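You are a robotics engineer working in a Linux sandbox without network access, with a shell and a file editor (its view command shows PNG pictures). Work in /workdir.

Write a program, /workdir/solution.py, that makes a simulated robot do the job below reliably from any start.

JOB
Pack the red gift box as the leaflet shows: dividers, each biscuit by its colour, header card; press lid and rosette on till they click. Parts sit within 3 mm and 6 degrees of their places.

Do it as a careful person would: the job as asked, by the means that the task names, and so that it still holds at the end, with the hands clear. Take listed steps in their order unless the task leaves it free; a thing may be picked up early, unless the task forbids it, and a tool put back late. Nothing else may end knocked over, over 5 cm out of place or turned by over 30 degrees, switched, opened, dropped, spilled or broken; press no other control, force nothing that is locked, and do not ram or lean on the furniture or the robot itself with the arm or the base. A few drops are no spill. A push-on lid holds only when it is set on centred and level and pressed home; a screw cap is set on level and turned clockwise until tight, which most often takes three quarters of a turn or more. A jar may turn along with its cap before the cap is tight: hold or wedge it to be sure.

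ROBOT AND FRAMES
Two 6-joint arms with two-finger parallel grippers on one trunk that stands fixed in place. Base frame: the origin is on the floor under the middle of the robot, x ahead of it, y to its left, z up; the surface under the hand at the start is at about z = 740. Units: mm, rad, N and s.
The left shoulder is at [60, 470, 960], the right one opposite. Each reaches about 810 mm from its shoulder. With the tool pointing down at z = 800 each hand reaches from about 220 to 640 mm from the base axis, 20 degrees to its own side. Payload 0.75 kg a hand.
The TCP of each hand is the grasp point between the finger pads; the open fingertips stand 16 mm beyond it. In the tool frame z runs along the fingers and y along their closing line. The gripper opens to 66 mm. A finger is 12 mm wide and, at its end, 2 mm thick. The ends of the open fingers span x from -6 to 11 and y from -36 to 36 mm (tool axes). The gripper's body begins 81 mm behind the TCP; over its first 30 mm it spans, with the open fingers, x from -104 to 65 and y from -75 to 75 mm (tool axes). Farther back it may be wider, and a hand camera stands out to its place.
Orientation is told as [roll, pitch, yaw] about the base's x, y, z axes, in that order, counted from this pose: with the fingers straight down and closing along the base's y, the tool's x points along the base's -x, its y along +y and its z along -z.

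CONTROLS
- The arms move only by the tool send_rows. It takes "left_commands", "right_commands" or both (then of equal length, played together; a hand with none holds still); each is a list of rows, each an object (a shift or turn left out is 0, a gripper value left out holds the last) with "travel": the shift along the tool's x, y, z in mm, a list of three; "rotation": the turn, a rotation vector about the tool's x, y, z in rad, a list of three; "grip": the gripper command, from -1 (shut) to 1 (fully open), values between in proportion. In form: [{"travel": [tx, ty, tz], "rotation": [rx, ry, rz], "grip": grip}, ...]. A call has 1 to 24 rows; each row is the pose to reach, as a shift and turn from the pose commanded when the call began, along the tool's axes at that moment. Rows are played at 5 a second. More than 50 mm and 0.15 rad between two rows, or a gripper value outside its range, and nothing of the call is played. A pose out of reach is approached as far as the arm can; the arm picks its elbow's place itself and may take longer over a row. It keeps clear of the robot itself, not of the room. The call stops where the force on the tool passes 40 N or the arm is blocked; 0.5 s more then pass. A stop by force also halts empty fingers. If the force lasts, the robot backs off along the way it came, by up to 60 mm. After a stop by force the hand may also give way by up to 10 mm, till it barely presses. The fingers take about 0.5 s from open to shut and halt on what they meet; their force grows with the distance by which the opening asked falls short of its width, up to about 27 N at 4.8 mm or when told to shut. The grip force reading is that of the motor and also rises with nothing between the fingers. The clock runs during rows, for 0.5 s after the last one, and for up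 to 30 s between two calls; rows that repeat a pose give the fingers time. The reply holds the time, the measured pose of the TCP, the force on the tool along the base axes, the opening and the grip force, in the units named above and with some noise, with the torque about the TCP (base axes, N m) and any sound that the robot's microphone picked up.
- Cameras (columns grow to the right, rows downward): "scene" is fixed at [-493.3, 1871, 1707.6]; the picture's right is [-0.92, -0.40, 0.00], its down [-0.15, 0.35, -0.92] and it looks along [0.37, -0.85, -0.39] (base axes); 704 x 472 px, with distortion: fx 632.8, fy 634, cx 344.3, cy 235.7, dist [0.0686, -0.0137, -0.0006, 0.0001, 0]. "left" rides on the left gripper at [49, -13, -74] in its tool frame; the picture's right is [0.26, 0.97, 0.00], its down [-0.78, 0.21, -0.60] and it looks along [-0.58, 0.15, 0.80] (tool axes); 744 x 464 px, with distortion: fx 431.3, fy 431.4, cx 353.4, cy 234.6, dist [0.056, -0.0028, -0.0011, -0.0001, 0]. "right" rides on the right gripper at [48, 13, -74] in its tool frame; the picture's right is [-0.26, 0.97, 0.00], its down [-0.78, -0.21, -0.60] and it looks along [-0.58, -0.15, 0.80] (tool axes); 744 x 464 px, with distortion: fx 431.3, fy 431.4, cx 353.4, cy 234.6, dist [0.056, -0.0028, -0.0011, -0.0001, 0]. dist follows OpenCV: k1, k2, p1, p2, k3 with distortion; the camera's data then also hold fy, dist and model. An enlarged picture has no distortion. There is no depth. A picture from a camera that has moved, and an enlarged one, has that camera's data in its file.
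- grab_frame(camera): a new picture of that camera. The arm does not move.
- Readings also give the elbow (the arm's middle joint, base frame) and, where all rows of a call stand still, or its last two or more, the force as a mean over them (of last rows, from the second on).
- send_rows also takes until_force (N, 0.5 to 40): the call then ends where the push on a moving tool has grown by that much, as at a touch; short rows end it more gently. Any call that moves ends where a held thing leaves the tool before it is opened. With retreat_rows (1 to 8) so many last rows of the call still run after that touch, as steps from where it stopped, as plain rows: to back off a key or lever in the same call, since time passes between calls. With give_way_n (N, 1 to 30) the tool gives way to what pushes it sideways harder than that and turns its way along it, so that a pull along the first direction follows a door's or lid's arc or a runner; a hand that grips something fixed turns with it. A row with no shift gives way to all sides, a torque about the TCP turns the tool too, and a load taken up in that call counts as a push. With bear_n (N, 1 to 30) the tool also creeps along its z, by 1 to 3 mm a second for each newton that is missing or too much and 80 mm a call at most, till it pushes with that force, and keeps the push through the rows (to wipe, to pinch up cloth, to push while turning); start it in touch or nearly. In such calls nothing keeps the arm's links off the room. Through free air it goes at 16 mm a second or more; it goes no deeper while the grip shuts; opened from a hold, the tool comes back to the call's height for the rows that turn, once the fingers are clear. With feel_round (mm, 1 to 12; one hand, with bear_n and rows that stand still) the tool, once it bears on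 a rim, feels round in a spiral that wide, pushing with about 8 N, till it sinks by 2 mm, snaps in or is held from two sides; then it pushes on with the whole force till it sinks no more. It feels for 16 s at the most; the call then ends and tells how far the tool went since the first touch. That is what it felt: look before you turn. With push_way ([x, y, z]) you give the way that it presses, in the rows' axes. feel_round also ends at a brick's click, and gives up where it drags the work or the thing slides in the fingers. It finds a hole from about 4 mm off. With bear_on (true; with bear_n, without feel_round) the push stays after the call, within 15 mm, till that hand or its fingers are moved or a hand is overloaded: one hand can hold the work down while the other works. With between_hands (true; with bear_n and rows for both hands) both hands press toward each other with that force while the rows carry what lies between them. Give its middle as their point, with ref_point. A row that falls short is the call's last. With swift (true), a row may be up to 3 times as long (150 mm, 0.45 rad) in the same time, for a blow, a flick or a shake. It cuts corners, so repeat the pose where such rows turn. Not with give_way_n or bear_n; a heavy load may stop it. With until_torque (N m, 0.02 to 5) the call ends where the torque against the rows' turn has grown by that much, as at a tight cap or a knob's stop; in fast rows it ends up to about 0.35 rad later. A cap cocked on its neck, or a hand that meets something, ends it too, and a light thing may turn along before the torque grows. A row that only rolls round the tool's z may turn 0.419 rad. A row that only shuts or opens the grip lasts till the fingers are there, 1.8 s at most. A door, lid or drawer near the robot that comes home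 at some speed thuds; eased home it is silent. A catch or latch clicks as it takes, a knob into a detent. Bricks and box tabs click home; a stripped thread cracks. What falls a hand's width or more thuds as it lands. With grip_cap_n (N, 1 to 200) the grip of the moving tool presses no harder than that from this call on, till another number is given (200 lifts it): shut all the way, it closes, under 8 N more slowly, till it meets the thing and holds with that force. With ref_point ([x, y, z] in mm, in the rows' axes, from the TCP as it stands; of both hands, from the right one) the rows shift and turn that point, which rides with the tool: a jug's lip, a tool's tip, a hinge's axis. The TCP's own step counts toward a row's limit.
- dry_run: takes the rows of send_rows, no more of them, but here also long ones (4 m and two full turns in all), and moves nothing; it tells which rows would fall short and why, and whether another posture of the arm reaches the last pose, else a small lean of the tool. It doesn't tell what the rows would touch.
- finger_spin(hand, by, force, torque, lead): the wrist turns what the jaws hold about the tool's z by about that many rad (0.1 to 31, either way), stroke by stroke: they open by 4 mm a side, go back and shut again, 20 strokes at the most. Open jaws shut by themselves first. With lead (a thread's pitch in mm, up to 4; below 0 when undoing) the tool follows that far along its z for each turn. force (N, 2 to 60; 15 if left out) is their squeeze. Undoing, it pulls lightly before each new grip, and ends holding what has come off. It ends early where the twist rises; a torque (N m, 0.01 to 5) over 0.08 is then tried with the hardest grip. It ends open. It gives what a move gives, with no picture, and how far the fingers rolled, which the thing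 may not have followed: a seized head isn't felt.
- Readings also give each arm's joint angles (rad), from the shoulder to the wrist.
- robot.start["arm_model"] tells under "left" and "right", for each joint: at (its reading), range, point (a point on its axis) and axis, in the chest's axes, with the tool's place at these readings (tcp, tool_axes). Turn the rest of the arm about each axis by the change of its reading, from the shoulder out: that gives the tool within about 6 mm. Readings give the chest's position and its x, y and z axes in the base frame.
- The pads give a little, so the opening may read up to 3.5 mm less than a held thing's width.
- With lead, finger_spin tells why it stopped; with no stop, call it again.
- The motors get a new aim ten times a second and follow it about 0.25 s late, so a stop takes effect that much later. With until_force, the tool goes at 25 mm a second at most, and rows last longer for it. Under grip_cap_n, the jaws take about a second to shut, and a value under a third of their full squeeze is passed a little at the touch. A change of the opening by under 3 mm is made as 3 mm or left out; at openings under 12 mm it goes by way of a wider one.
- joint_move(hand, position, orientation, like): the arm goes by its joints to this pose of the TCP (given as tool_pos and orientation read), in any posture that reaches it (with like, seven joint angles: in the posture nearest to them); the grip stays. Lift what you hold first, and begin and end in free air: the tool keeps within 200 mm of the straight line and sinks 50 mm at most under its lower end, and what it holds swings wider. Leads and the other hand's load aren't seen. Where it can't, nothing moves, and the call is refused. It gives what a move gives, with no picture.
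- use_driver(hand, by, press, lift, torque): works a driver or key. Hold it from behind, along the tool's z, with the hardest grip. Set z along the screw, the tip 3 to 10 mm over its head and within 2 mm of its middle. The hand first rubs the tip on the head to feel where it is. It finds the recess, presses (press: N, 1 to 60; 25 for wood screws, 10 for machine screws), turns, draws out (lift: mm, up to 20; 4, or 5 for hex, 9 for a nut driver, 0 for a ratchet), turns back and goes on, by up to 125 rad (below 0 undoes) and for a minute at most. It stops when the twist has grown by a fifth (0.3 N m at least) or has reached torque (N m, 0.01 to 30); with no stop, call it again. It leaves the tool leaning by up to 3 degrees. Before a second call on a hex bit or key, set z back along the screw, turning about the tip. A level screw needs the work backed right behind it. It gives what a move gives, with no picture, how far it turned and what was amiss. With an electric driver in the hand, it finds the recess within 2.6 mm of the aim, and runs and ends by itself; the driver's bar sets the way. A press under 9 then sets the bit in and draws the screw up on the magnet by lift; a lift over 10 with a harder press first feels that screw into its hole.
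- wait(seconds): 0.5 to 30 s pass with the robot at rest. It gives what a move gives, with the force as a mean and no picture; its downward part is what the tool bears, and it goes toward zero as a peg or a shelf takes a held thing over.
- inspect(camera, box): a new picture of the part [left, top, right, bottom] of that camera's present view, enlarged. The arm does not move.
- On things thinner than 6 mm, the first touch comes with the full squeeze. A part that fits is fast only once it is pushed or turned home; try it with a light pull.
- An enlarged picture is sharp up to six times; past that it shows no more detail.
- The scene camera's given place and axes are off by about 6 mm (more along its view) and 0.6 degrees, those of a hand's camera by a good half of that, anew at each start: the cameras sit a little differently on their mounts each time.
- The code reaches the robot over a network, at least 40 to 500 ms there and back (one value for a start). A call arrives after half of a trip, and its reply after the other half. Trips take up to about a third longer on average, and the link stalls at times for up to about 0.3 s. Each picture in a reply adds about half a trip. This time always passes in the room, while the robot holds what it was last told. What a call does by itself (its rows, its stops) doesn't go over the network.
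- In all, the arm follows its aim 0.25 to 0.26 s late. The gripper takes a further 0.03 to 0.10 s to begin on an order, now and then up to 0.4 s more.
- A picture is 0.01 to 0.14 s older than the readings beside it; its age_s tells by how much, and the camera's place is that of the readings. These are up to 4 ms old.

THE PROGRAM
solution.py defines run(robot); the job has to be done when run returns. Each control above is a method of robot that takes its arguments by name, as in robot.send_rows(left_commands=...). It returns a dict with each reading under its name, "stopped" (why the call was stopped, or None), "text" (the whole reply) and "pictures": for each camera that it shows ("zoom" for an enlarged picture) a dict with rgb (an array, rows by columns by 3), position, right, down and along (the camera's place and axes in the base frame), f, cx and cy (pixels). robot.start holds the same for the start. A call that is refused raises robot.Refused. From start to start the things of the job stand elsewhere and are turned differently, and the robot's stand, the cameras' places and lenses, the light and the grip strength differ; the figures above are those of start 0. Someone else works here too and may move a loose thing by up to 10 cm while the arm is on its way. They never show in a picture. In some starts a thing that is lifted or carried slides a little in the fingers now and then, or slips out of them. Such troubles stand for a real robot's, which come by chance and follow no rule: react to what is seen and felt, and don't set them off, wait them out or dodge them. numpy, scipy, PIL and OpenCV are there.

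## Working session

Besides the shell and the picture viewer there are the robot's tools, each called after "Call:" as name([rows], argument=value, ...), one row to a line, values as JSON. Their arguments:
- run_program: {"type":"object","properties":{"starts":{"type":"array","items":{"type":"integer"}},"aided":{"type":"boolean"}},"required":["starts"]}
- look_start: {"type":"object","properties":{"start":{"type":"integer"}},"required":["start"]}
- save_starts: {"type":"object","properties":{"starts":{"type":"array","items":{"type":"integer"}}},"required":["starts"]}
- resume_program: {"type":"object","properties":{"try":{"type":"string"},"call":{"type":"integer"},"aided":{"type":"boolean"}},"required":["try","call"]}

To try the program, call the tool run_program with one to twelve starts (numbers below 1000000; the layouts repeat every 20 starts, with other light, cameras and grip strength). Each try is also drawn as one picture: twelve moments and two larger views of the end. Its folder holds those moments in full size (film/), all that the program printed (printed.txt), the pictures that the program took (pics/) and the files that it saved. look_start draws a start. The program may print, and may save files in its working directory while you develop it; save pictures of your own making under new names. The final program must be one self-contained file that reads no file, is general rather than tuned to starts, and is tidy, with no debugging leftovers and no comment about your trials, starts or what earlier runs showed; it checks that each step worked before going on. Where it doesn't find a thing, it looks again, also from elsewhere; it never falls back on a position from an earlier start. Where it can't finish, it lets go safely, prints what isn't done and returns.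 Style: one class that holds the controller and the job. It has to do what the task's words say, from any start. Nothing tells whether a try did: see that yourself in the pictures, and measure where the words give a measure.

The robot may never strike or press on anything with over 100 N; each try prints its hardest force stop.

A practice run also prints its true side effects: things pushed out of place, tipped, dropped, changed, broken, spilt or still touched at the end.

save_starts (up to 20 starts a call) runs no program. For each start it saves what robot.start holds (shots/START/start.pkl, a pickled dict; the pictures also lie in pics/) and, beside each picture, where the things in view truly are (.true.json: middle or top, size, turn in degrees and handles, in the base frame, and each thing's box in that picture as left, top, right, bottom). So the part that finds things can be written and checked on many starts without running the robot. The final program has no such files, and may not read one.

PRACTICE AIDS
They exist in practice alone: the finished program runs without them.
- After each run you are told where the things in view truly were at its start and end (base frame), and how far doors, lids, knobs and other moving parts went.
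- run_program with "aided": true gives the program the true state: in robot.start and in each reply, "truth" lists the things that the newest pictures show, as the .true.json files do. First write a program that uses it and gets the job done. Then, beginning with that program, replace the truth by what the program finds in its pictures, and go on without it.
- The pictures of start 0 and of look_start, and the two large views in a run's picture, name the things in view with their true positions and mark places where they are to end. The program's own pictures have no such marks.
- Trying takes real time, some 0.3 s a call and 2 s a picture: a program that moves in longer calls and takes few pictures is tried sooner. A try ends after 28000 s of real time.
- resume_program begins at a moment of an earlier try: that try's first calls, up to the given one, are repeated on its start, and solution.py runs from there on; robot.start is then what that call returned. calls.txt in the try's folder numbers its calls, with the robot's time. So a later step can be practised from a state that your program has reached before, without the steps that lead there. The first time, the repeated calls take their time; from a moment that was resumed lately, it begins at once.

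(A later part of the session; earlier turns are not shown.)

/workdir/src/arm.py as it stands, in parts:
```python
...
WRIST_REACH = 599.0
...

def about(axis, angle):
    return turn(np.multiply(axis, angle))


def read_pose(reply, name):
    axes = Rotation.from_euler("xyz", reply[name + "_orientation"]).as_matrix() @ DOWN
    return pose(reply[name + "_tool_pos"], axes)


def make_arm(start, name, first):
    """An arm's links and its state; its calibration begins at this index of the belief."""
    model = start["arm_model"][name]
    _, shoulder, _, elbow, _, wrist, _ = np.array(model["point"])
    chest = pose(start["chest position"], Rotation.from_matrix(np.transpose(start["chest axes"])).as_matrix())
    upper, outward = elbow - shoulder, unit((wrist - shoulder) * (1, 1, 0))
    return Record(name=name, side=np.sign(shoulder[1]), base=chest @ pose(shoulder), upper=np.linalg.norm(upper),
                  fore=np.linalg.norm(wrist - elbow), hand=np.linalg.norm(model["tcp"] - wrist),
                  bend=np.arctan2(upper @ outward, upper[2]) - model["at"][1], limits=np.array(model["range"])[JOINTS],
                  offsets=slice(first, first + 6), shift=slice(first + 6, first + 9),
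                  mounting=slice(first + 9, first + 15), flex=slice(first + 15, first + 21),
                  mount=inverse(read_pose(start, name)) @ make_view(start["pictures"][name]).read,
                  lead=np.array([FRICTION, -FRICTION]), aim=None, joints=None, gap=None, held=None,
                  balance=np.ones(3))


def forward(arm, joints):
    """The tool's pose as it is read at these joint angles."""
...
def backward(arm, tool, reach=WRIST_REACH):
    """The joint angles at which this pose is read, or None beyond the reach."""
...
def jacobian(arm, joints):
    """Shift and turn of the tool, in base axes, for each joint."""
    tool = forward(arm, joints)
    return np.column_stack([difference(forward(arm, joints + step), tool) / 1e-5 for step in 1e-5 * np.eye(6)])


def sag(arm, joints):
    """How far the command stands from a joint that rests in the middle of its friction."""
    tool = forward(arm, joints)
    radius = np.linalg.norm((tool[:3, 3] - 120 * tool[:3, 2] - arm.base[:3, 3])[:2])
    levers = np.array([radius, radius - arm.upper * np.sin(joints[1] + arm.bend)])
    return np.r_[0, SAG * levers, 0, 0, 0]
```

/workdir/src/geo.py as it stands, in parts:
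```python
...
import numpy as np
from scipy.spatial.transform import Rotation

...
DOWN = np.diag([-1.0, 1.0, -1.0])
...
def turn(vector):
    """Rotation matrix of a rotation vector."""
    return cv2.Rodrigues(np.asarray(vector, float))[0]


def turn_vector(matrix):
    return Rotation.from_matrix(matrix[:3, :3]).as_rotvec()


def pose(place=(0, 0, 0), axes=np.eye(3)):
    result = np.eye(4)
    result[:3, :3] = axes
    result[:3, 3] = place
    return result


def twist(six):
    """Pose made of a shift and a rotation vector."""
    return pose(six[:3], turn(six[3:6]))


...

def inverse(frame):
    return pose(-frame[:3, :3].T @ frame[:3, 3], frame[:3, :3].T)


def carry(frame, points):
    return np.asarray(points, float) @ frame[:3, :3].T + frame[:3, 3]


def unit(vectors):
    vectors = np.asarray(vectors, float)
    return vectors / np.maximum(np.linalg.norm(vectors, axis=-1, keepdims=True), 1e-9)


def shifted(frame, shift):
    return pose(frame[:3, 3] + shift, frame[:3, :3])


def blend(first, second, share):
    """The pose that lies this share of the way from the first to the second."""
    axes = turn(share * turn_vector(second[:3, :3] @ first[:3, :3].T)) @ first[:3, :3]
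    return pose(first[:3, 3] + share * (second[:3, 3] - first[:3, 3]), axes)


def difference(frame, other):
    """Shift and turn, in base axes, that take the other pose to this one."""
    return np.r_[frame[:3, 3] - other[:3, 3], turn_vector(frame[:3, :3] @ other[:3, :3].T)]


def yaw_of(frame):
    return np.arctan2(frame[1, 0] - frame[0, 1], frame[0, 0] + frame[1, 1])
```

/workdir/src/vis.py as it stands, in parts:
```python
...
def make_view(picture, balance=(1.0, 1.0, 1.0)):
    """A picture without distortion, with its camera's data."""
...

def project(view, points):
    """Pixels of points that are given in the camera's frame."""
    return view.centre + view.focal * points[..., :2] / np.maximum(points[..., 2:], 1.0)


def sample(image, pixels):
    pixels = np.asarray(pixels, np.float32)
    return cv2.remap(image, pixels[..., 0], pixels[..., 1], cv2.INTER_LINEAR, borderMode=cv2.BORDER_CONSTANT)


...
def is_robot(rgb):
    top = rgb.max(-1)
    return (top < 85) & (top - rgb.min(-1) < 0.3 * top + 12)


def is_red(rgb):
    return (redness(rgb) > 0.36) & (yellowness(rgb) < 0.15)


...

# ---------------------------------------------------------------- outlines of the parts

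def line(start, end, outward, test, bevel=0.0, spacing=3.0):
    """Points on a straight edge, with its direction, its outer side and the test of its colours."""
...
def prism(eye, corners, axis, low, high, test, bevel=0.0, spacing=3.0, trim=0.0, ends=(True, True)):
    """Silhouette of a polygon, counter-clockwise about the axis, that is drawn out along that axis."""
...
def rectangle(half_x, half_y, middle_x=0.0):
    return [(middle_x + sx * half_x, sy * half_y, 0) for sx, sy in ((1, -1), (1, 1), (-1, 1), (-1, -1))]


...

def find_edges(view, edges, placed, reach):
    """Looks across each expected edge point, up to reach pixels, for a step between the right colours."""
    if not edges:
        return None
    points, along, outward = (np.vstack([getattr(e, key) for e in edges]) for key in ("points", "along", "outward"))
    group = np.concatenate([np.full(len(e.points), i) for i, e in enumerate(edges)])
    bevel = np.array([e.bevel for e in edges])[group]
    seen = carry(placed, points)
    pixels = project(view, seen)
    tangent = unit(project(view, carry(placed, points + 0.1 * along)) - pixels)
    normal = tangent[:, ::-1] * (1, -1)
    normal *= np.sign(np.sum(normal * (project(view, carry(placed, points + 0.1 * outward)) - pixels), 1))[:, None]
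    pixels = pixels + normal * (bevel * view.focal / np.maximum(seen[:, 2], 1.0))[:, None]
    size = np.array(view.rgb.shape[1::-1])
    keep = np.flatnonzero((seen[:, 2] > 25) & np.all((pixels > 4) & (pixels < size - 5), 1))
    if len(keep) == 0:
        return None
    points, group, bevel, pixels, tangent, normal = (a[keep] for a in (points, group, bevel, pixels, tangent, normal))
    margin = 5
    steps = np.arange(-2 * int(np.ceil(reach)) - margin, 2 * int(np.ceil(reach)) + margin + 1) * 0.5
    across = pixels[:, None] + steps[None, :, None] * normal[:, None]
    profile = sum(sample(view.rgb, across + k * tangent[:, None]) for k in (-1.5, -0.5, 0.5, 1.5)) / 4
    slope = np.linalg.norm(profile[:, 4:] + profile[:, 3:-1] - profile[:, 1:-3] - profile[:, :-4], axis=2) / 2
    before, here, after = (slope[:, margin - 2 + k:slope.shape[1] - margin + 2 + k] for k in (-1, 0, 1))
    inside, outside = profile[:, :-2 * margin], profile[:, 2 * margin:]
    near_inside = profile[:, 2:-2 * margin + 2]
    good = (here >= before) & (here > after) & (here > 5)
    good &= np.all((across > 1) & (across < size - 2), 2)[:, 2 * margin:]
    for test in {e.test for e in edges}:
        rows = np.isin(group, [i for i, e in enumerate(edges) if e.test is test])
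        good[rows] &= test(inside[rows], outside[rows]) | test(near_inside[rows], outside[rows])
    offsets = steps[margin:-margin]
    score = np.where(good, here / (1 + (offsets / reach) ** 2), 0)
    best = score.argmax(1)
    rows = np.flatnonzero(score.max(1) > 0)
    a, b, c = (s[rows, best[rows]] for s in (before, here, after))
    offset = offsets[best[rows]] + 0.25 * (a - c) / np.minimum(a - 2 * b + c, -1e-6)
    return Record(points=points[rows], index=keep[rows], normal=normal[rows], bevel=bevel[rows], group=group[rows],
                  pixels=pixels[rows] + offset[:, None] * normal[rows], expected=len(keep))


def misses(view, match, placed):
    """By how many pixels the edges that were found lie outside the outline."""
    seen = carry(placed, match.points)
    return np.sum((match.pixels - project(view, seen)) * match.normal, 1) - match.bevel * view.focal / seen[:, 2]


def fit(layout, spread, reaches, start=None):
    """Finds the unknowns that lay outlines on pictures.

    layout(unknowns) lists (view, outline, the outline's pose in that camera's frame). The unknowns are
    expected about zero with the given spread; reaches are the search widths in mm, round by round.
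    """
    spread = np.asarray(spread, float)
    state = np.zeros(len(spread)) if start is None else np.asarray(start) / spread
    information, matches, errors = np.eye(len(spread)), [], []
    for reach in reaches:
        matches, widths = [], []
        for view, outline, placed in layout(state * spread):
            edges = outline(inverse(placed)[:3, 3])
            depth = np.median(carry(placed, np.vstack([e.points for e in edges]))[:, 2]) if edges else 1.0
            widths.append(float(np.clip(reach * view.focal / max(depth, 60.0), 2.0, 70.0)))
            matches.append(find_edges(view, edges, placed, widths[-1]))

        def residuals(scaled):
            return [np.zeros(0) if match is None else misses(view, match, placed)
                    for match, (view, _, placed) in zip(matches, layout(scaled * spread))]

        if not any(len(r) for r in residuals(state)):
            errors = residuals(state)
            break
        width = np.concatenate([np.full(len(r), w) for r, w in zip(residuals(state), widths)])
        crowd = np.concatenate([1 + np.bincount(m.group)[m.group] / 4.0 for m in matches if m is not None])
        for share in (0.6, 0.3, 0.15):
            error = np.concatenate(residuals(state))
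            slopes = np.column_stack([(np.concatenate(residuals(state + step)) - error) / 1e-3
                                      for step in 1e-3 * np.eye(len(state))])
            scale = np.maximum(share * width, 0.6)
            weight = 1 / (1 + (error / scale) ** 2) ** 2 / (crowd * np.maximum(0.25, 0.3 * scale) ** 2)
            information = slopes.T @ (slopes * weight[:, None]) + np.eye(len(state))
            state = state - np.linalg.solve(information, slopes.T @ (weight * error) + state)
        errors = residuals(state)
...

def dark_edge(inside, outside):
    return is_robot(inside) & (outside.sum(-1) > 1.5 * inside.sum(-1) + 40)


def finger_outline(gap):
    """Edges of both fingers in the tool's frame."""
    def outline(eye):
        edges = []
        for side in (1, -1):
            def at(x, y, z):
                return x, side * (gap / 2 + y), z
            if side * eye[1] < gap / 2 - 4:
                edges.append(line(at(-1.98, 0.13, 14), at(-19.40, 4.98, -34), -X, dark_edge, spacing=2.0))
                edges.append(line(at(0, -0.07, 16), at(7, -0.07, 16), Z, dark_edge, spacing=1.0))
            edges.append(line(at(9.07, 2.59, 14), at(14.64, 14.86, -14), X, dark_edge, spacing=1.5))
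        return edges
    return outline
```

```bash
cd /workdir
python - <<'E'
s=open('src/vis.py').read()
i=s.index('def misses(view'); j=s.index('def dark_edge')
new='''def misses(view, match, placed):
    """By how many pixels the edges that were found lie outside the outline, and how that changes with its pose."""
    seen = carry(placed, match.points)
    error = np.sum((match.pixels - project(view, seen)) * match.normal, 1) - match.bevel * view.focal / seen[:, 2]
    depth = np.sum(match.normal * seen[:, :2], 1) + match.bevel
    slope = np.column_stack([-match.normal, depth / seen[:, 2]]) * view.focal / seen[:, 2:]
    return error, np.hstack([slope, np.cross(seen, slope)])


def fit(layout, mean, doubt, reaches, start=None):
    """Finds the unknowns that lay outlines on pictures.

    layout(unknowns) lists (view, outline, the outline's pose in that camera's frame). The unknowns are
    expected about the mean with the covariance doubt; reaches are the search widths in mm, round by round.
    """
    root, count = np.linalg.cholesky(doubt), len(mean)
    state = np.zeros(count) if start is None else np.linalg.solve(root, start - mean)
    information, items = np.eye(count), layout(mean + root @ state)
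    for index, reach in enumerate(reaches):
        if index == 0 or reach > 4:
            nearby = [layout(mean + root @ (state + step)) for step in 1e-3 * np.eye(count)]
            motions = [np.column_stack([small_twist(near[i][2] @ inverse(placed)) / 1e-3 for near in nearby])
                       for i, (_, _, placed) in enumerate(items)]
        matches = [find_edges(view, outline(inverse(placed)[:3, 3]), placed, reach) for view, outline, placed in items]
        for share in (0.6, 0.3, 0.15):
            information, pull = np.eye(count), state.copy()
            for (view, _, placed), match, motion in zip(items, matches, motions):
                error, slope = misses(view, match, placed)
                scale = max(share * match.width, 0.6)
                crowd = 1 + np.bincount(match.group)[match.group] / 4.0
                weight = 1 / (1 + (error / scale) ** 2) ** 2 / (crowd * max(0.25, 0.3 * scale) ** 2)
                slope = slope @ motion
                information += slope.T @ (slope * weight[:, None])
                pull += slope.T @ (weight * error)
            state = state - np.linalg.solve(information, pull)
            items = layout(mean + root @ state)
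    errors = [misses(view, match, placed)[0] for (view, _, placed), match in zip(items, matches)]
    hits = np.array([np.sum(np.abs(error) < max(1.2, 0.4 * match.width)) for error, match in zip(errors, matches)])
    return Record(values=mean + root @ state, doubt=root @ np.linalg.solve(information, root.T), items=items,
                  matches=matches, errors=errors, hits=hits, expected=np.array([m.expected for m in matches]),
                  strain=float(state @ state))


'''
s=s[:i]+new+s[j:]
i=s.index('def find_edges'); j=s.index('def misses')
new='''def find_edges(view, edges, placed, reach):
    """Looks across each expected edge point, up to reach mm, for a step between the right colours."""
    points, along, outward = (np.vstack([getattr(e, key) for e in edges]) for key in ("points", "along", "outward"))
    group = np.concatenate([np.full(len(e.points), i) for i, e in enumerate(edges)])
    bevel = np.array([e.bevel for e in edges])[group]
    seen = carry(placed, points)
    width = float(np.clip(reach * view.focal / max(np.median(seen[:, 2]), 60.0), 2.0, 70.0))
    pixels = project(view, seen)
    tangent = unit(project(view, carry(placed, points + 0.1 * along)) - pixels)
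    normal = tangent[:, ::-1] * (1, -1)
    normal *= np.sign(np.sum(normal * (project(view, carry(placed, points + 0.1 * outward)) - pixels), 1))[:, None]
    pixels = pixels + normal * (bevel * view.focal / np.maximum(seen[:, 2], 1.0))[:, None]
    size = np.array(view.rgb.shape[1::-1])
    shown = (seen[:, 2] > 25) & np.all((pixels > 4) & (pixels < size - 5), 1)
    margin = 5
    steps = np.arange(-2 * int(np.ceil(width)) - margin, 2 * int(np.ceil(width)) + margin + 1) * 0.5
    across = np.clip(pixels, -100, 2000)[:, None] + steps[None, :, None] * normal[:, None]
    profile = sum(sample(view.rgb, across + k * tangent[:, None]) for k in (-1.5, -0.5, 0.5, 1.5)) / 4
    slope = np.linalg.norm(profile[:, 4:] + profile[:, 3:-1] - profile[:, 1:-3] - profile[:, :-4], axis=2) / 2
    before, here, after = (slope[:, margin - 2 + k:slope.shape[1] - margin + 2 + k] for k in (-1, 0, 1))
    inside, outside = profile[:, :-2 * margin], profile[:, 2 * margin:]
    near_inside = profile[:, 2:-2 * margin + 2]
    good = (here >= before) & (here > after) & (here > 5) & shown[:, None]
    good &= np.all((across > 1) & (across < size - 2), 2)[:, 2 * margin:]
    for test in {e.test for e in edges}:
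        rows = np.isin(group, [i for i, e in enumerate(edges) if e.test is test])
        good[rows] &= test(inside[rows], outside[rows]) | test(near_inside[rows], outside[rows])
    offsets = steps[margin:-margin]
    score = np.where(good, here / (1 + (offsets / width) ** 2), 0)
    best = score.argmax(1)
    rows = np.flatnonzero(score.max(1) > 0)
    a, b, c = (s[rows, best[rows]] for s in (before, here, after))
    offset = offsets[best[rows]] + 0.25 * (a - c) / np.minimum(a - 2 * b + c, -1e-6)
    return Record(points=points[rows], normal=normal[rows], bevel=bevel[rows], group=group[rows], width=width,
                  pixels=pixels[rows] + offset[:, None] * normal[rows],
                  expected=int(np.sum(shown & ~is_robot(outside[:, len(offsets) // 2]))))


'''
s=s[:i]+new+s[j:]
# split out the outlines of things
i=s.index('def dark_edge'); tail=s[i:]; s=s[:i].rstrip()+'\n'
d=tail[:tail.index('def finger_outline')]
s=s.replace('# ---------------------------------------------------------------- outlines of the parts',d+'# ---------------------------------------------------------------- outlines')
open('src/vis.py','w').write(s)
open('src/things.py','w').write('''

# ---------------------------------------------------------------- the things

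TABLE = 740.0
BOX = Record(half=(74.1, 98.2), height=37.2, wall=3.0, floor=3.5, pitch=47.7, pocket=86.0, pocket_top=23.0)
DIVIDER = Record(long=190.0, short=141.0, thick=2.0, height=28.0, in_rack=22.0)


'''+tail[tail.index('def finger_outline'):]+'''

def box_outline(eye):
    half_x, half_y = BOX.half
    edges = prism(eye, rectangle(half_x - 1, half_y - 1), Z, 1.0, BOX.height - 1, red_edge, bevel=1.0, trim=3.0)
    for edge in edges:
        keep = (edge.points[:, 0] < half_x - 3) | (np.abs(edge.points[:, 1]) > 44)
        edge.points, edge.along, edge.outward = edge.points[keep], edge.along[keep], edge.outward[keep]
    return edges


# ---------------------------------------------------------------- maps of the table

def plan_view(view, height, middle, half, cell):
    """The picture laid on a level plane: rows run along y, columns along x. Gives the colours and where they count."""
    xs, ys = (middle[i] + np.arange(-half[i], half[i] + cell / 2, cell) for i in (0, 1))
    points = np.stack(np.broadcast_arrays(xs[None], ys[:, None], float(height)), -1)
    seen = carry(inverse(view.camera), points)
    pixels = project(view, seen)
    rgb = sample(view.rgb, np.clip(pixels, -100, 2000))
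    inside = (seen[..., 2] > 20) & np.all((pixels > 2) & (pixels < np.array(view.rgb.shape[1::-1]) - 3), -1)
    return rgb, inside & ~is_robot(rgb), points


def spot_box(views):
    """Where a red rectangle of the box's size fits best: its pose, and how well it fits."""
    cell, evidence = 5.0, 0.0
    for view in views:
        rgb, counts, points = plan_view(view, TABLE + 25, (480, 0), (330, 550), cell)
        evidence = evidence + counts * np.where(is_red(rgb), 1.0, -1.0)
    evidence = np.clip(evidence, -1, 1).astype(np.float32)
    grid = np.stack(np.meshgrid(*[np.arange(-30, 31) * cell] * 2), -1)
    best = (-np.inf, None)
    for yaw in np.radians(np.arange(-88, 90, 4)):
        beyond = np.max(np.abs(grid @ about(Z, yaw)[:2, :2]) - BOX.half, -1)
        kernel = np.select([beyond < 3, beyond < 25], [1.0, -0.5], 0.0).astype(np.float32)
        score = cv2.filter2D(np.maximum(evidence, 0), -1, kernel, borderType=cv2.BORDER_CONSTANT) \\
            + cv2.filter2D(np.minimum(evidence, 0), -1, np.maximum(kernel, 0) / 2, borderType=cv2.BORDER_CONSTANT)
        at = np.unravel_index(score.argmax(), score.shape)
        best = max(best, (score[at] / np.sum(kernel > 0) - 0.02 * abs(yaw), pose((*points[at][:2], TABLE), about(Z, yaw))),
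                   key=lambda entry: entry[0])
    return best[::-1]
''')
s=open('src/geo.py').read()
s=s.replace('''def inverse(frame):''','''def small_twist(frame):
    return np.r_[frame[:3, 3], frame[2, 1], frame[0, 2], frame[1, 0]]


def inverse(frame):''')
s=s.replace('''def turn_vector(matrix):''','''def about(axis, angle):
    return turn(np.multiply(axis, angle))


def turn_vector(matrix):''')
s=s.replace('''    return pose(-frame[:3, :3].T @ frame[:3, 3], frame[:3, :3].T)''','''    return pose(-frame[:3, 3] @ frame[:3, :3], frame[:3, :3].T)''')
open('src/geo.py','w').write(s)
s=open('src/arm.py').read()
s=s.replace('''def about(axis, angle):
    return turn(np.multiply(axis, angle))


''','')
s+='''

# ---------------------------------------------------------------- room for the hands

def wire(*corners, spacing=14.0):
    """Points along the lines that join these corners."""
    corners = np.array(corners, float)
    return np.vstack([np.linspace(a, b, int(np.linalg.norm(b - a) / spacing) + 2)[:-1]
                      for a, b in zip(corners, corners[1:])] + [corners[-1:]])


def hand_points(gap):
    """Points on the fingers, the rail, the housing and the camera, in the tool's frame."""
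    half = gap / 2
    side = np.vstack([wire((-1, half + 2, 16), (-7, half + 9, 0), (-29, half + 27, -48), spacing=6.0),
                      wire((9, half + 2, 16), (12, half + 9, 0), (17, half + 18, -20), (28, half + 27, -45), spacing=6.0),
                      wire((-1, half, 16), (-29, half + 3, -48)), wire((9, half, 16), (28, half + 3, -45)),
                      wire((-25, 0, -68), (-25, 77, -68), (25, 77, -68), (25, 0, -68)),
                      wire((-25, 0, -104), (-25, 77, -104), (25, 77, -104), (25, 0, -104), spacing=25.0),
                      wire((-85, 23, -85), (-108, 23, -97), (-106, 23, -135), spacing=25.0),
                      [(52, 8, -62), (52, 23, -62), (66, 8, -76), (66, 23, -76), (28, 28, -200), (-28, 28, -200)]])
    return np.vstack([side, side * (1, -1, 1)])


def arm_points(arm, joints):
    """A few points on the hand and the forearm."""
    tool = forward(arm, joints)
    polar = joints[1] + arm.bend
    elbow = carry(arm.base, about(Z, joints[0]) @ (arm.upper * np.array([np.sin(polar), 0, np.cos(polar)])))
    hand = carry(tool, [(0, 30, 10), (0, -30, 10), (0, 45, -40), (0, -45, -40), (0, 65, -85), (0, -65, -85),
                        (0, 0, -85), (45, 0, -75), (-45, 0, -110), (-90, 0, -110), (0, 0, -145)])
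    return np.vstack([hand, wire(tool[:3, 3] - arm.hand * tool[:3, 2], elbow, spacing=50.0)])


def block(frame, half, middle=(0, 0, 0)):
    return inverse(frame @ pose(middle)), np.array(half, float)


def clearance(points, blocks):
    """Least distance of the points from the blocks; below zero inside one."""
    least = np.inf
    for into, half in blocks:
        beyond = np.abs(carry(into, points)) - half
        least = min(least, np.min(np.linalg.norm(np.maximum(beyond, 0), axis=1) + np.minimum(beyond.max(1), 0)))
    return least


def hand_axes(yaw, tilt=0.0):
    """The fingers point down, then swing forward by the tilt, away from the hand's camera."""
    return about(Z, yaw) @ about(Y, -tilt) @ DOWN
'''
open('src/arm.py','w').write(s)
E
cat > src/job1.py <<'E'


# ---------------------------------------------------------------- the controller and the job

ARM_DOUBT = np.r_[0.015, 0.008, 0.01, 0.04, 0.04, 0.04, 8, 8, 4, 2.5, 2.5, 5, [0.005] * 3]
FLEX = np.r_[[0.7] * 3, [0.0025] * 3]
READING = np.r_[[0.25] * 3, [0.0007] * 3]
BOX_STATE = slice(42, 45)
FULL_OPENING = 66.0


class GiftBoxPacker:
    """Packs the gift box. Poses are true ones in the base frame, unless they are called read."""

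    def __init__(self, robot):
        self.robot = robot
        self.left, self.right = self.arms = make_arm(robot.start, "left", 0), make_arm(robot.start, "right", 21)
        self.state = np.zeros(45)
        self.doubt = np.diag(np.r_[ARM_DOUBT, FLEX, ARM_DOUBT, FLEX, 25, 25, 0.08] ** 2)
        self.box_guess = None
        self.parts = []
        self.take(robot.start)

    # ------------------------------------------------------------ readings and belief

    def take(self, reply):
        """Notes a reply's readings. What was known of an arm's flex fades as the arm moves on."""
        for arm in self.arms:
            joints = backward(arm, read_pose(reply, arm.name), np.inf)
            moved = 0.0 if arm.joints is None else np.sum(np.abs(joints - arm.joints))
            if moved > 0.004:
                kept = np.exp(-moved)
                self.state[arm.flex] *= kept
                self.doubt[arm.flex] *= kept
                self.doubt[:, arm.flex] *= kept
                self.doubt[arm.flex, arm.flex] += np.diag((1 - kept ** 2) * FLEX ** 2 + READING ** 2)
            arm.joints, arm.gap = joints, reply[arm.name + "_finger_gap"]
        return reply

    def other(self, arm):
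        return self.left if arm is self.right else self.right

    def tool(self, arm, joints=None, state=None):
        joints = arm.joints if joints is None else joints
        state = self.state if state is None else state
        return shifted(forward(arm, joints + state[arm.offsets]), state[arm.shift]) @ twist(state[arm.flex])

    def mount(self, arm, state=None):
        return arm.mount @ twist((self.state if state is None else state)[arm.mounting])

    def box(self, state=None):
        x, y, yaw = (self.state if state is None else state)[BOX_STATE]
        return self.box_guess @ pose((x, y, 0), about(Z, yaw))

    def joints_for(self, arm, tool, reach=WRIST_REACH):
        """The readings at which the tool truly has this pose, or None."""
        joints = backward(arm, shifted(tool @ inverse(twist(self.state[arm.flex])), -self.state[arm.shift]), reach)
        if joints is None:
            return None
        joints = joints - self.state[arm.offsets]
        within = np.all(joints > arm.limits[:, 0] + 0.08) and np.all(joints < arm.limits[:, 1] - 0.08)
        return joints if within and joints[4] > 0.2 and abs(joints[3]) < 2.0 else None

    # ------------------------------------------------------------ moving

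    def synchronise(self, arm):
        """Makes the commanded pose known, by commanding one outright. For free air only."""
        aim = forward(arm, arm.joints + sag(arm, arm.joints))
        angles = Rotation.from_matrix(aim[:3, :3] @ DOWN).as_euler("xyz")
        self.take(self.robot.joint_move(hand=arm.name, position=aim[:3, 3].tolist(), orientation=angles.tolist()))
        arm.aim, arm.stopped = aim, False

    def play(self, arm, commands, **options):
        """Sends joint commands as rows. Tells whether they all ran."""
        for first in range(0, len(commands), 20):
            aims = [forward(arm, command) for command in commands[first:first + 20]]
            steps = [inverse(arm.aim) @ aim for aim in aims]
            rows = [{"travel": step[:3, 3].tolist(), "rotation": turn_vector(step).tolist()} for step in steps]
            reply = self.take(self.robot.send_rows(**{arm.name + "_commands": rows}, **options))
            if reply["stopped"]:
                arm.aim, arm.stopped = forward(arm, arm.joints + sag(arm, arm.joints)), True
                return False
            arm.aim = aims[-1]
        return True

    def follow(self, arm, waypoints, pace=30.0, free=True):
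        """Moves through joint angles, pace mm a row. Each command leads its joint by the joint's friction."""
        path = [arm.joints]
        for goal in waypoints:
            change = jacobian(arm, (path[-1] + goal) / 2) @ (goal - path[-1])
            count = max(1.1 * np.linalg.norm(change[:3]) / pace, 1.15 * np.linalg.norm(change[3:]) / 0.11,
                        np.max(np.abs(goal - path[-1])) / 0.11)
            path += list(np.linspace(path[-1], goal, int(count) + 2)[1:])
        path.insert(-1, 0.2 * path[-2] + 0.8 * path[-1]) if len(path) > 2 else None
        commands, way, since = [], np.zeros(6), path[0].copy()
        for before, joints in zip(path, path[1:]):
            now = np.where(np.abs(joints - before) > 1e-4, np.sign(joints - before), way)
            since, way = np.where(now != way, before, since), now
            run = np.abs(joints - since)
            lead = np.where(way > 0, *arm.lead) * np.where(run < 5e-4, 0, 0.8 + 0.2 * np.minimum(run / 0.01, 1))
            commands.append(joints + sag(arm, joints) + lead)
        goal = path[-1]
        if not self.play(arm, commands + [commands[-1]] * 2 + [goal + sag(arm, goal) + arm.lead.mean(0)]):
            return False
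        if free:
            change = np.clip(0.3 * (goal - arm.joints), -0.002, 0.002) * (run > 0.002)
            arm.lead += change * np.array([way > 0, way < 0])
        return True

    def slide(self, arm, goal, pace=15.0, free=True):
        """Moves the tool along a straight line."""
        start = self.tool(arm)
        count = int(np.linalg.norm(difference(goal, start) * (1, 1, 1, 150, 150, 150)) / pace) + 1
        path = [self.joints_for(arm, blend(start, goal, (i + 1) / count), WRIST_REACH + 4) for i in range(count)]
        if any(joints is None for joints in path):
            raise RuntimeError(f"the {arm.name} arm cannot reach along its way")
        return self.follow(arm, path, 1.2 * pace, free)

    def settle(self, arm, goal, side=0.5, height=1.5, yaw=0.004, tilt=0.015, free=True):
        """Corrects the tool's pose till it is within these bounds, sparing the joints that stick the most."""
        bounds = np.array([side, side, height, tilt, tilt, yaw])
        for _ in range(7):
            error = difference(goal, self.tool(arm)) / bounds
            if np.max(np.abs(error)) < 1:
                return True
            slopes = jacobian(arm, arm.joints) / bounds[:, None]
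            for used in ([0, 3, 4, 5], [0, 1, 3, 4, 5], [0, 1, 2, 3, 4, 5]):
                step, part = np.zeros(6), slopes[:, used]
                step[used] = np.linalg.solve(part.T @ part + np.eye(len(used)) / 0.04 ** 2, part.T @ error)
                if np.max(np.abs(error - slopes @ step)) < 0.6:
                    break
            if not self.follow(arm, [arm.joints + step], 10.0, free):
                return False
        return np.max(np.abs(difference(goal, self.tool(arm)) / bounds)) < 2

    def set_opening(self, arm, gap, **options):
        grip = float(np.clip(2 * gap / FULL_OPENING - 1, -1, 1))
        self.take(self.robot.send_rows(**{arm.name + "_commands": [{"grip": grip}]}, **options))

    # ------------------------------------------------------------ keeping clear

    def obstacles(self, without=()):
        """Blocks round the table and all that is known to stand on it."""
        blocks = [block(pose(), (2000, 2000, 100), (0, 0, TABLE - 100))]
        if self.box_guess is not None:
            box = self.box()
            blocks.append(block(box, (*BOX.half, BOX.height)))
            blocks.append(block(box @ pose((115, 0, 0), about(Y, 0.5)), (40, 160, 120), (40, 0, 110)))
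        return blocks

    def body(self, arm):
        """Points on the hand and on what it holds, in the tool's frame."""
        return hand_points(arm.gap)

    def room(self, arm, joints, body, blocks):
        """How much room the hand has at these joint angles."""
        other = self.other(arm)
        apart = cdist(arm_points(arm, joints), arm_points(other, other.joints)).min() - 70
        return min(apart, clearance(carry(self.tool(arm, joints), body), blocks))

    def route(self, arm, goal, margin=25.0):
        """Joint angles to pass on the way to the goal, so that the hand keeps clear; or None."""
        body, blocks = self.body(arm), self.obstacles()
        ends = [arm.joints, goal]
        rooms = [self.room(arm, joints, body, blocks) for joints in ends]
        places = [self.tool(arm, joints)[:3, 3] for joints in ends]

        def clear(first, second):
            for joints in np.linspace(first, second, int(np.max(np.abs(second - first) * (1, 1, 1, .4, .4, .25)) / 0.03) + 2):
                place = self.tool(arm, joints)[:3, 3]
                needed = min(margin, *(room - 2 + 0.2 * np.linalg.norm(place - end) for room, end in zip(rooms, places)))
                if self.room(arm, joints, body, blocks) < needed:
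                    return False
            return True

        def drawn(joints, rise, back):
            tool = self.tool(arm, joints)
            inward = unit((arm.base[:3, 3] - tool[:3, 3]) * (1, 1, 0))
            return self.joints_for(arm, shifted(tool, rise * Z + back * inward))

        if clear(*ends):
            return [goal]
        for rise, back in ((30, 10), (60, 20), (100, 40), (60, 100), (150, 80), (120, 200), (200, 200)):
            first, last = (drawn(joints, rise, back) for joints in ends)
            for vias in ([first], [last], [first, last]):
                way = [arm.joints, *vias, goal]
                if all(joints is not None for joints in vias) and all(map(clear, way, way[1:])):
                    return way[1:]
        return None

    def go(self, arm, tool):
        """Takes the tool to a pose through free air."""
        if arm.stopped:
            self.synchronise(arm)
        goal = self.joints_for(arm, tool)
        way = None if goal is None else self.route(arm, goal)
        if way is None and goal is not None and not self.other(arm).parked:
            self.park(self.other(arm))
            way = self.route(arm, goal)
        if way is None:
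            raise RuntimeError(f"the {arm.name} arm finds no clear way")
        arm.parked = False
        if not self.follow(arm, way, 25.0 if arm.held else 32.0):
            raise RuntimeError(f"the {arm.name} arm met something on its way")

    def park(self, arm):
        if not arm.parked:
            arm.parked = True
            self.go(arm, pose((340, arm.side * 420, TABLE + 220), hand_axes(0.0)))
            arm.parked = True

    # ------------------------------------------------------------ looking

    def snap(self, arm, points=None):
        """A picture of the hand's camera; with points, enlarged on them."""
        height, width = arm.lens.rgb.shape[:2]
        frame = np.array([0, 0, width, height])
        if points is not None:
            pixels = project(arm.lens, carry(inverse(self.tool(arm) @ self.mount(arm)), points))
            low, high = (np.clip(bound, 0, frame[2:]) for bound in (pixels.min(0), pixels.max(0)))
            size = frame[2:] * np.clip(np.max((high - low + 30) / frame[2:]), 0.3, 1.0)
            corner = np.clip((low + high - size) / 2, 0, frame[2:] - size)
            frame = np.r_[corner, corner + size]
        reply = self.robot.inspect(camera=arm.name, box=[int(value) for value in frame])
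        view = make_view(reply["pictures"]["zoom"], arm.balance)
        view.arm, view.joints, view.gap = arm, arm.joints, arm.gap
        view.camera = self.tool(arm) @ self.mount(arm)
        return view

    def camera(self, view, state=None):
        return self.tool(view.arm, view.joints, state) @ self.mount(view.arm, state)

    def vantage(self, arm, target, distance, azimuth, slant, aside=0.45, margin=30.0):
        """A tool pose whose camera sees the target about this far away, towards this azimuth and this far off the vertical.

        The target appears aside of the fingers' direction by that angle.
        """
        body, blocks = self.body(arm), self.obstacles()
        eye = self.mount(arm)[:3, 3]
        options = itertools.product((0, 0.25, -0.25, 0.5, -0.5, 0.9, -0.9, 1.4, -1.4), (0, 0.15, -0.15, 0.3, -0.3, 0.5, 0.7),
                                    (1, 1.15, 1.35, 1.6))
        for swing, lean, scale in sorted(options, key=lambda o: o[0] ** 2 + 4 * o[1] ** 2 + 3 * (o[2] - 1) ** 2):
            axes = hand_axes(azimuth + swing, slant + lean - aside)
            ahead = eye * (1, 0, 1) + scale * distance * np.array([-np.sin(aside), 0, np.cos(aside)])
            tool = pose(target - axes @ ahead, axes)
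            joints = self.joints_for(arm, tool, WRIST_REACH - 8)
            if joints is not None and self.room(arm, joints, body, blocks) > margin:
                return tool
        return None

    def bearing(self, arm, place):
        offset = np.asarray(place)[:2] - arm.base[:2, 3]
        return np.arctan2(offset[1], offset[0])

    def adopt(self, result):
        self.state, self.doubt = result.values[:45], result.doubt[:45, :45]

    # ------------------------------------------------------------ calibration

    def calibrate_camera(self, arm):
        """Finds the camera's place on the hand from the fingers, and its colour cast from the table."""
        views = []
        for gap in (36.0, FULL_OPENING):
            self.set_opening(arm, gap)
            views.append(self.snap(arm))
        result = fit(lambda state: [(view, finger_outline(view.gap), inverse(self.mount(arm, state))) for view in views],
                     self.state, self.doubt, (12, 8, 5, 3, 1.5, 0.7))
        if result.hits.min() < 45:
            return False
        self.adopt(result)
        self.doubt[arm.mounting, arm.mounting] += np.diag(np.r_[[0.15] * 3, [0.002] * 3] ** 2)
        arm.balance = arm.balance * white_balance(views[-1].rgb)
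        return True

    def sight_box(self, view, reaches):
        """Corrects the belief by the box's outline in a picture. Tells whether it was seen."""
        result = fit(lambda state: [(view, box_outline, inverse(self.camera(view, state)) @ self.box(state))],
                     self.state, self.doubt, reaches)
        seen = result.hits[0] > max(50, 0.45 * result.expected[0]) and result.strain < 60
        if seen:
            self.adopt(result)
        return seen

    def find_box(self):
        """Looks where the first pictures show most red, then from place to place, till the box's outline fits."""
        views = [make_view(picture) for picture in self.robot.start["pictures"].values()]
        for view in views:
            view.camera = view.read
        arm = self.right
        for place in (spot_box(views)[0][:2, 3], (450, -100), (450, 100), (450, -300), (600, 0), (300, 0)):
            for _ in range(2):
                tool = self.vantage(arm, np.r_[place, TABLE + 30], 340, 0.4, 0.5)
                if tool is None:
                    break
                self.go(arm, tool)
                view = self.snap(arm)
                self.box_guess, score = spot_box([view])
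                if score > 0.45 and self.sight_box(view, (20, 12, 8, 4, 2, 1)):
                    return
                place, self.box_guess = self.box_guess[:2, 3], None
                if score < 0.1:
                    break
        raise RuntimeError("the box was not found")

    def calibrate_arm(self, arm):
        """Finds the errors of the arm's readings by looking at the box from several sides."""
        middle = carry(self.box(), (0, 0, 30))
        seen = 0
        for swing, slant, distance in ((0, 0.5, 320), (0.9, 0.4, 270), (-0.9, 0.4, 270), (-0.4, 0.9, 260), (0.4, 0.3, 220),
                                       (0.4, 0.8, 300), (-0.5, 0.5, 320), (0, 0.6, 260)):
            tool = self.vantage(arm, middle, distance, self.bearing(arm, middle) - arm.side * swing, slant)
            if tool is not None:
                self.go(arm, tool)
                view = self.snap(arm)
                seen += self.sight_box(view, (25, 16, 10, 6, 3, 1.5, 1) if seen < 3 else (8, 4, 2, 1))
            if seen == 5:
                return
        if seen < 3:
            raise RuntimeError(f"the {arm.name} arm could not be calibrated")

    def prepare(self):
        for arm in self.arms:
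            self.synchronise(arm)
        for arm in self.arms:
            self.park(arm)
            for yaw in (0.6, -0.6, 1.2, None):
                if self.calibrate_camera(arm):
                    break
                if yaw is None:
                    raise RuntimeError(f"the {arm.name} camera does not show its fingers")
                self.go(arm, pose((380, arm.side * 300, TABLE + 200), hand_axes(yaw, -0.2)))
        self.find_box()
        for arm in (self.right, self.left):
            self.calibrate_arm(arm)
            self.park(arm)
E
python - <<'E'
s=open('/workdir/src/geo.py').read()
s=s.replace("from scipy.spatial.transform import Rotation","from scipy.spatial.distance import cdist\nfrom scipy.spatial.transform import Rotation")
open('/workdir/src/geo.py','w').write(s)
s=open('/workdir/src/arm.py').read()
s=s.replace('''    return Record(name=name,''','''    lens = make_view(start["pictures"][name])
    return Record(name=name,''').replace('''make_view(start["pictures"][name]).read,''','''lens.read, lens=lens,''').replace("held=None,\n                  balance","held=None,\n                  stopped=True, parked=False, balance")
open('/workdir/src/arm.py','w').write(s)
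s=open('/workdir/src/vis.py').read()
s=s.replace('''def project(view''','''def white_balance(rgb):
    """Gains that make the table, the commonest light and pale surface, grey."""
    top = rgb.max(-1)
    pale = rgb[(top > 110) & (top < 248) & (rgb.min(-1) > 0.65 * top)]
    return np.median(pale.mean(1, keepdims=True) / pale, 0) if len(pale) > 2000 else np.ones(3)


def project(view''')
open('/workdir/src/vis.py','w').write(s)
E
cat > tmp/build.py <<'E'
import sys,glob
parts=['geo','vis','things','arm']+sorted(f[13:-3] for f in glob.glob('/workdir/src/job*.py'))
s=''.join(open(f'/workdir/src/{p}.py').read() for p in parts)
if len(sys.argv)>1:
    s+=open('/workdir/tmp/hooks.py').read()
    for f in sys.argv[1:]:
        s+='\n'+(open(f).read() if f.endswith('.py') else f)+'\n'
compile(s,'solution.py','exec')
open('/workdir/solution.py','w').write(s)
print(len(s.splitlines()),'lines')
E
cat > tmp/hooks.py <<'E'


# ======== development hooks
import pickle, time, traceback, os, sys
np.set_printoptions(precision=2, suppress=True, linewidth=200)
DEV = Record(n=0, calls=0, views=[], job=None, t=0.0, truth=None, quiet=False)
def draw(view, res=None):
    im = np.clip(view.rgb, 0, 255).astype(np.uint8)[:, :, ::-1].copy()
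    for i, (v, outline, placed) in enumerate(res.items if res else []):
        if v is not view: continue
        for e in outline(inverse(placed)[:3, 3]):
            for p in project(v, carry(placed, e.points)):
                if abs(p).max() < 3000: cv2.circle(im, tuple(int(a) for a in p * 8), 6, (255, 255, 0), -1, cv2.LINE_AA, 3)
        for p, e in zip(res.matches[i].pixels, res.errors[i]):
            cv2.circle(im, tuple(int(a) for a in p * 8), 9, (0, 255, 0) if abs(e) < 1.2 else (255, 0, 255), -1, cv2.LINE_AA, 3)
    return im[::-1, ::-1]
_fit = fit
def fit(*a, **k):
    r = _fit(*a, **k)
    vs = []
    for v, _, _ in r.items:
        if not any(v is w for w in vs): vs.append(v)
    f = sys._getframe(1); who = f.f_code.co_name + '<' + f.f_back.f_code.co_name
    if DEV.job is not None:
        for v in vs: cv2.imwrite('fit_%03d.jpg' % v.n, draw(v, r), [1, 85])
    if not DEV.quiet: print('   fit', who, [getattr(v, 'n', -1) for v in vs], 'hits', r.hits, 'of', r.expected, 'strain %.1f' % r.strain)
    return r
class Spy:
    def __init__(s, robot): s._r = robot; s.start = robot.start; s.Refused = robot.Refused
    def __getattr__(s, name):
        def call(**k):
            r = getattr(s._r, name)(**k); DEV.calls += 1; DEV.t = r.get('t', DEV.t)
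            if r.get('truth'): DEV.truth = r['truth']
            DEV.last = r
            if r.get('stopped') or any(w in r['text'].lower() for w in ('sound', 'click', 'thud', 'short', 'hear')): print('   call', DEV.calls, name, 'stopped:', r.get('stopped'), '|', ' '.join(l for l in r['text'].splitlines() if not l.startswith(('left_', 'right_', 'chest', 't:')))[:300])
            return r
        return call
_snap = GiftBoxPacker.snap
def snap(self, arm, *a, **k):
    v = _snap(self, arm, *a, **k); v.n = DEV.n; DEV.n += 1
    if DEV.job is not None:
        cv2.imwrite('view_%03d.png' % v.n, np.clip(v.rgb / arm.balance, 0, 255).round().astype(np.uint8)[:, :, ::-1])
        DEV.views.append(dict(n=v.n, arm=arm.name, joints=v.joints, gap=v.gap, focal=v.focal, centre=v.centre, balance=arm.balance, camera=v.camera,
                              call=DEV.calls, who=sys._getframe(1).f_code.co_name, truth=DEV.truth, state=dump(self)))
    return v
GiftBoxPacker.snap = snap
def dump(job):
    d = {k: v for k, v in vars(job).items() if k not in ('robot', 'album')}
    lens = [a.lens.rgb for a in job.arms]
    for a in job.arms: a.lens.rgb = None
    try: return pickle.dumps(d)
    finally:
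        for a, l in zip(job.arms, lens): a.lens.rgb = l
def restore(job, blob):
    vars(job).update(pickle.loads(blob))
    for a in job.arms: a.lens.rgb = np.zeros((464, 744, 3), np.uint8)
MARKS = {}
def mark(job, name):
    MARKS[name] = (DEV.calls, dump(job)); print('== mark', name, 'call', DEV.calls, 't %.0f' % DEV.t, 'view', DEV.n, 'cpu %.0f' % time.process_time())
def dev_run(robot, body):
    job = DEV.job = GiftBoxPacker(Spy(robot))
    try: body(job)
    except Exception: print(traceback.format_exc()[-900:])
    pickle.dump((DEV.views, MARKS), open('log.pkl', 'wb'))
    print('calls', DEV.calls, 'views', DEV.n, 'cpu %.0f' % time.process_time())
E
cat > tmp/exp2.py <<'E'
def body(job):
    job.prepare(); mark(job,'prepared')
    print('box',job.box()[:3,3],np.degrees(yaw_of(job.box())))
    for a in job.arms: print(a.name,job.state[a.offsets]*57.3,job.state[a.shift],np.sqrt(np.diag(job.doubt))[a.offsets]*57.3,a.balance,a.lead.ravel()*1e3)
    for arm,spots in ((job.right,((300,-120),(330,-300),(330,-480),(520,-480),(520,-300),(640,-330))),(job.left,((300,20),(350,200),(350,400),(520,400),(520,200)))):
        for p in spots:
            t=job.vantage(arm,np.r_[p,760.],330,job.bearing(arm,p),0.3)
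            if t is None: print('none',p); continue
            job.go(arm,t); v=job.snap(arm); job.sight_box(v,(4,2,1))
        job.park(arm)
    mark(job,'surveyed')
def run(robot): dev_run(robot,body)
E
python tmp/build.py tmp/exp2.py && cat > tmp/t.py <<'E'
exec(open('solution.py').read())
for s in range(20):
    st=pickle.load(open(f'shots/{s}/start.pkl','rb')); t=json.load(open(f'shots/{s}/pics/000_scene.true.json'))['things'] if 0 else None
    views=[make_view(p) for p in st['pictures'].values()]
    for v in views: v.camera=v.read
    t0=time.time(); b,sc=spot_box(views); print(s,b[:2,3],round(np.degrees(yaw_of(b))),round(sc,2),'%.1f'%(time.time()-t0),end=' | ')
E
python tmp/t.py
```

```text
856 lines
0 [460. -60.] 0 0.88 0.3 | 1 [ 445. -105.] 0 0.94 0.3 | 2 [435.  45.] 0 0.94 0.3 | 3 [ 445. -105.] 0 0.95 0.3 | 4 [440. -65.] 4 0.88 0.3 | 5 [ 440. -105.] 0 0.93 0.3 | 6 [535. -45.] 4 0.83 0.3 | 7 [500. -20.] 0 0.92 0.3 | 8 [485.  15.] 0 0.88 0.3 | 9 [460. -60.] 0 0.94 0.3 | 10 [ 440. -135.] 0 0.85 0.3 | 11 [435. -65.] -4 0.91 0.2 | 12 [ 495. -150.] 0 0.9 0.3 | 13 [445.  55.] 4 0.93 0.2 | 14 [490. -50.] 0 0.92 0.2 | 15 [485.  -5.] -4 0.92 0.2 | 16 [455. -40.] 4 0.91 0.2 | 17 [ 435. -145.] 4 0.93 0.2 | 18 [545.   0.] 0 0.82 0.2 | 19 [500.  15.] -4 0.89 0.2 | 
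```

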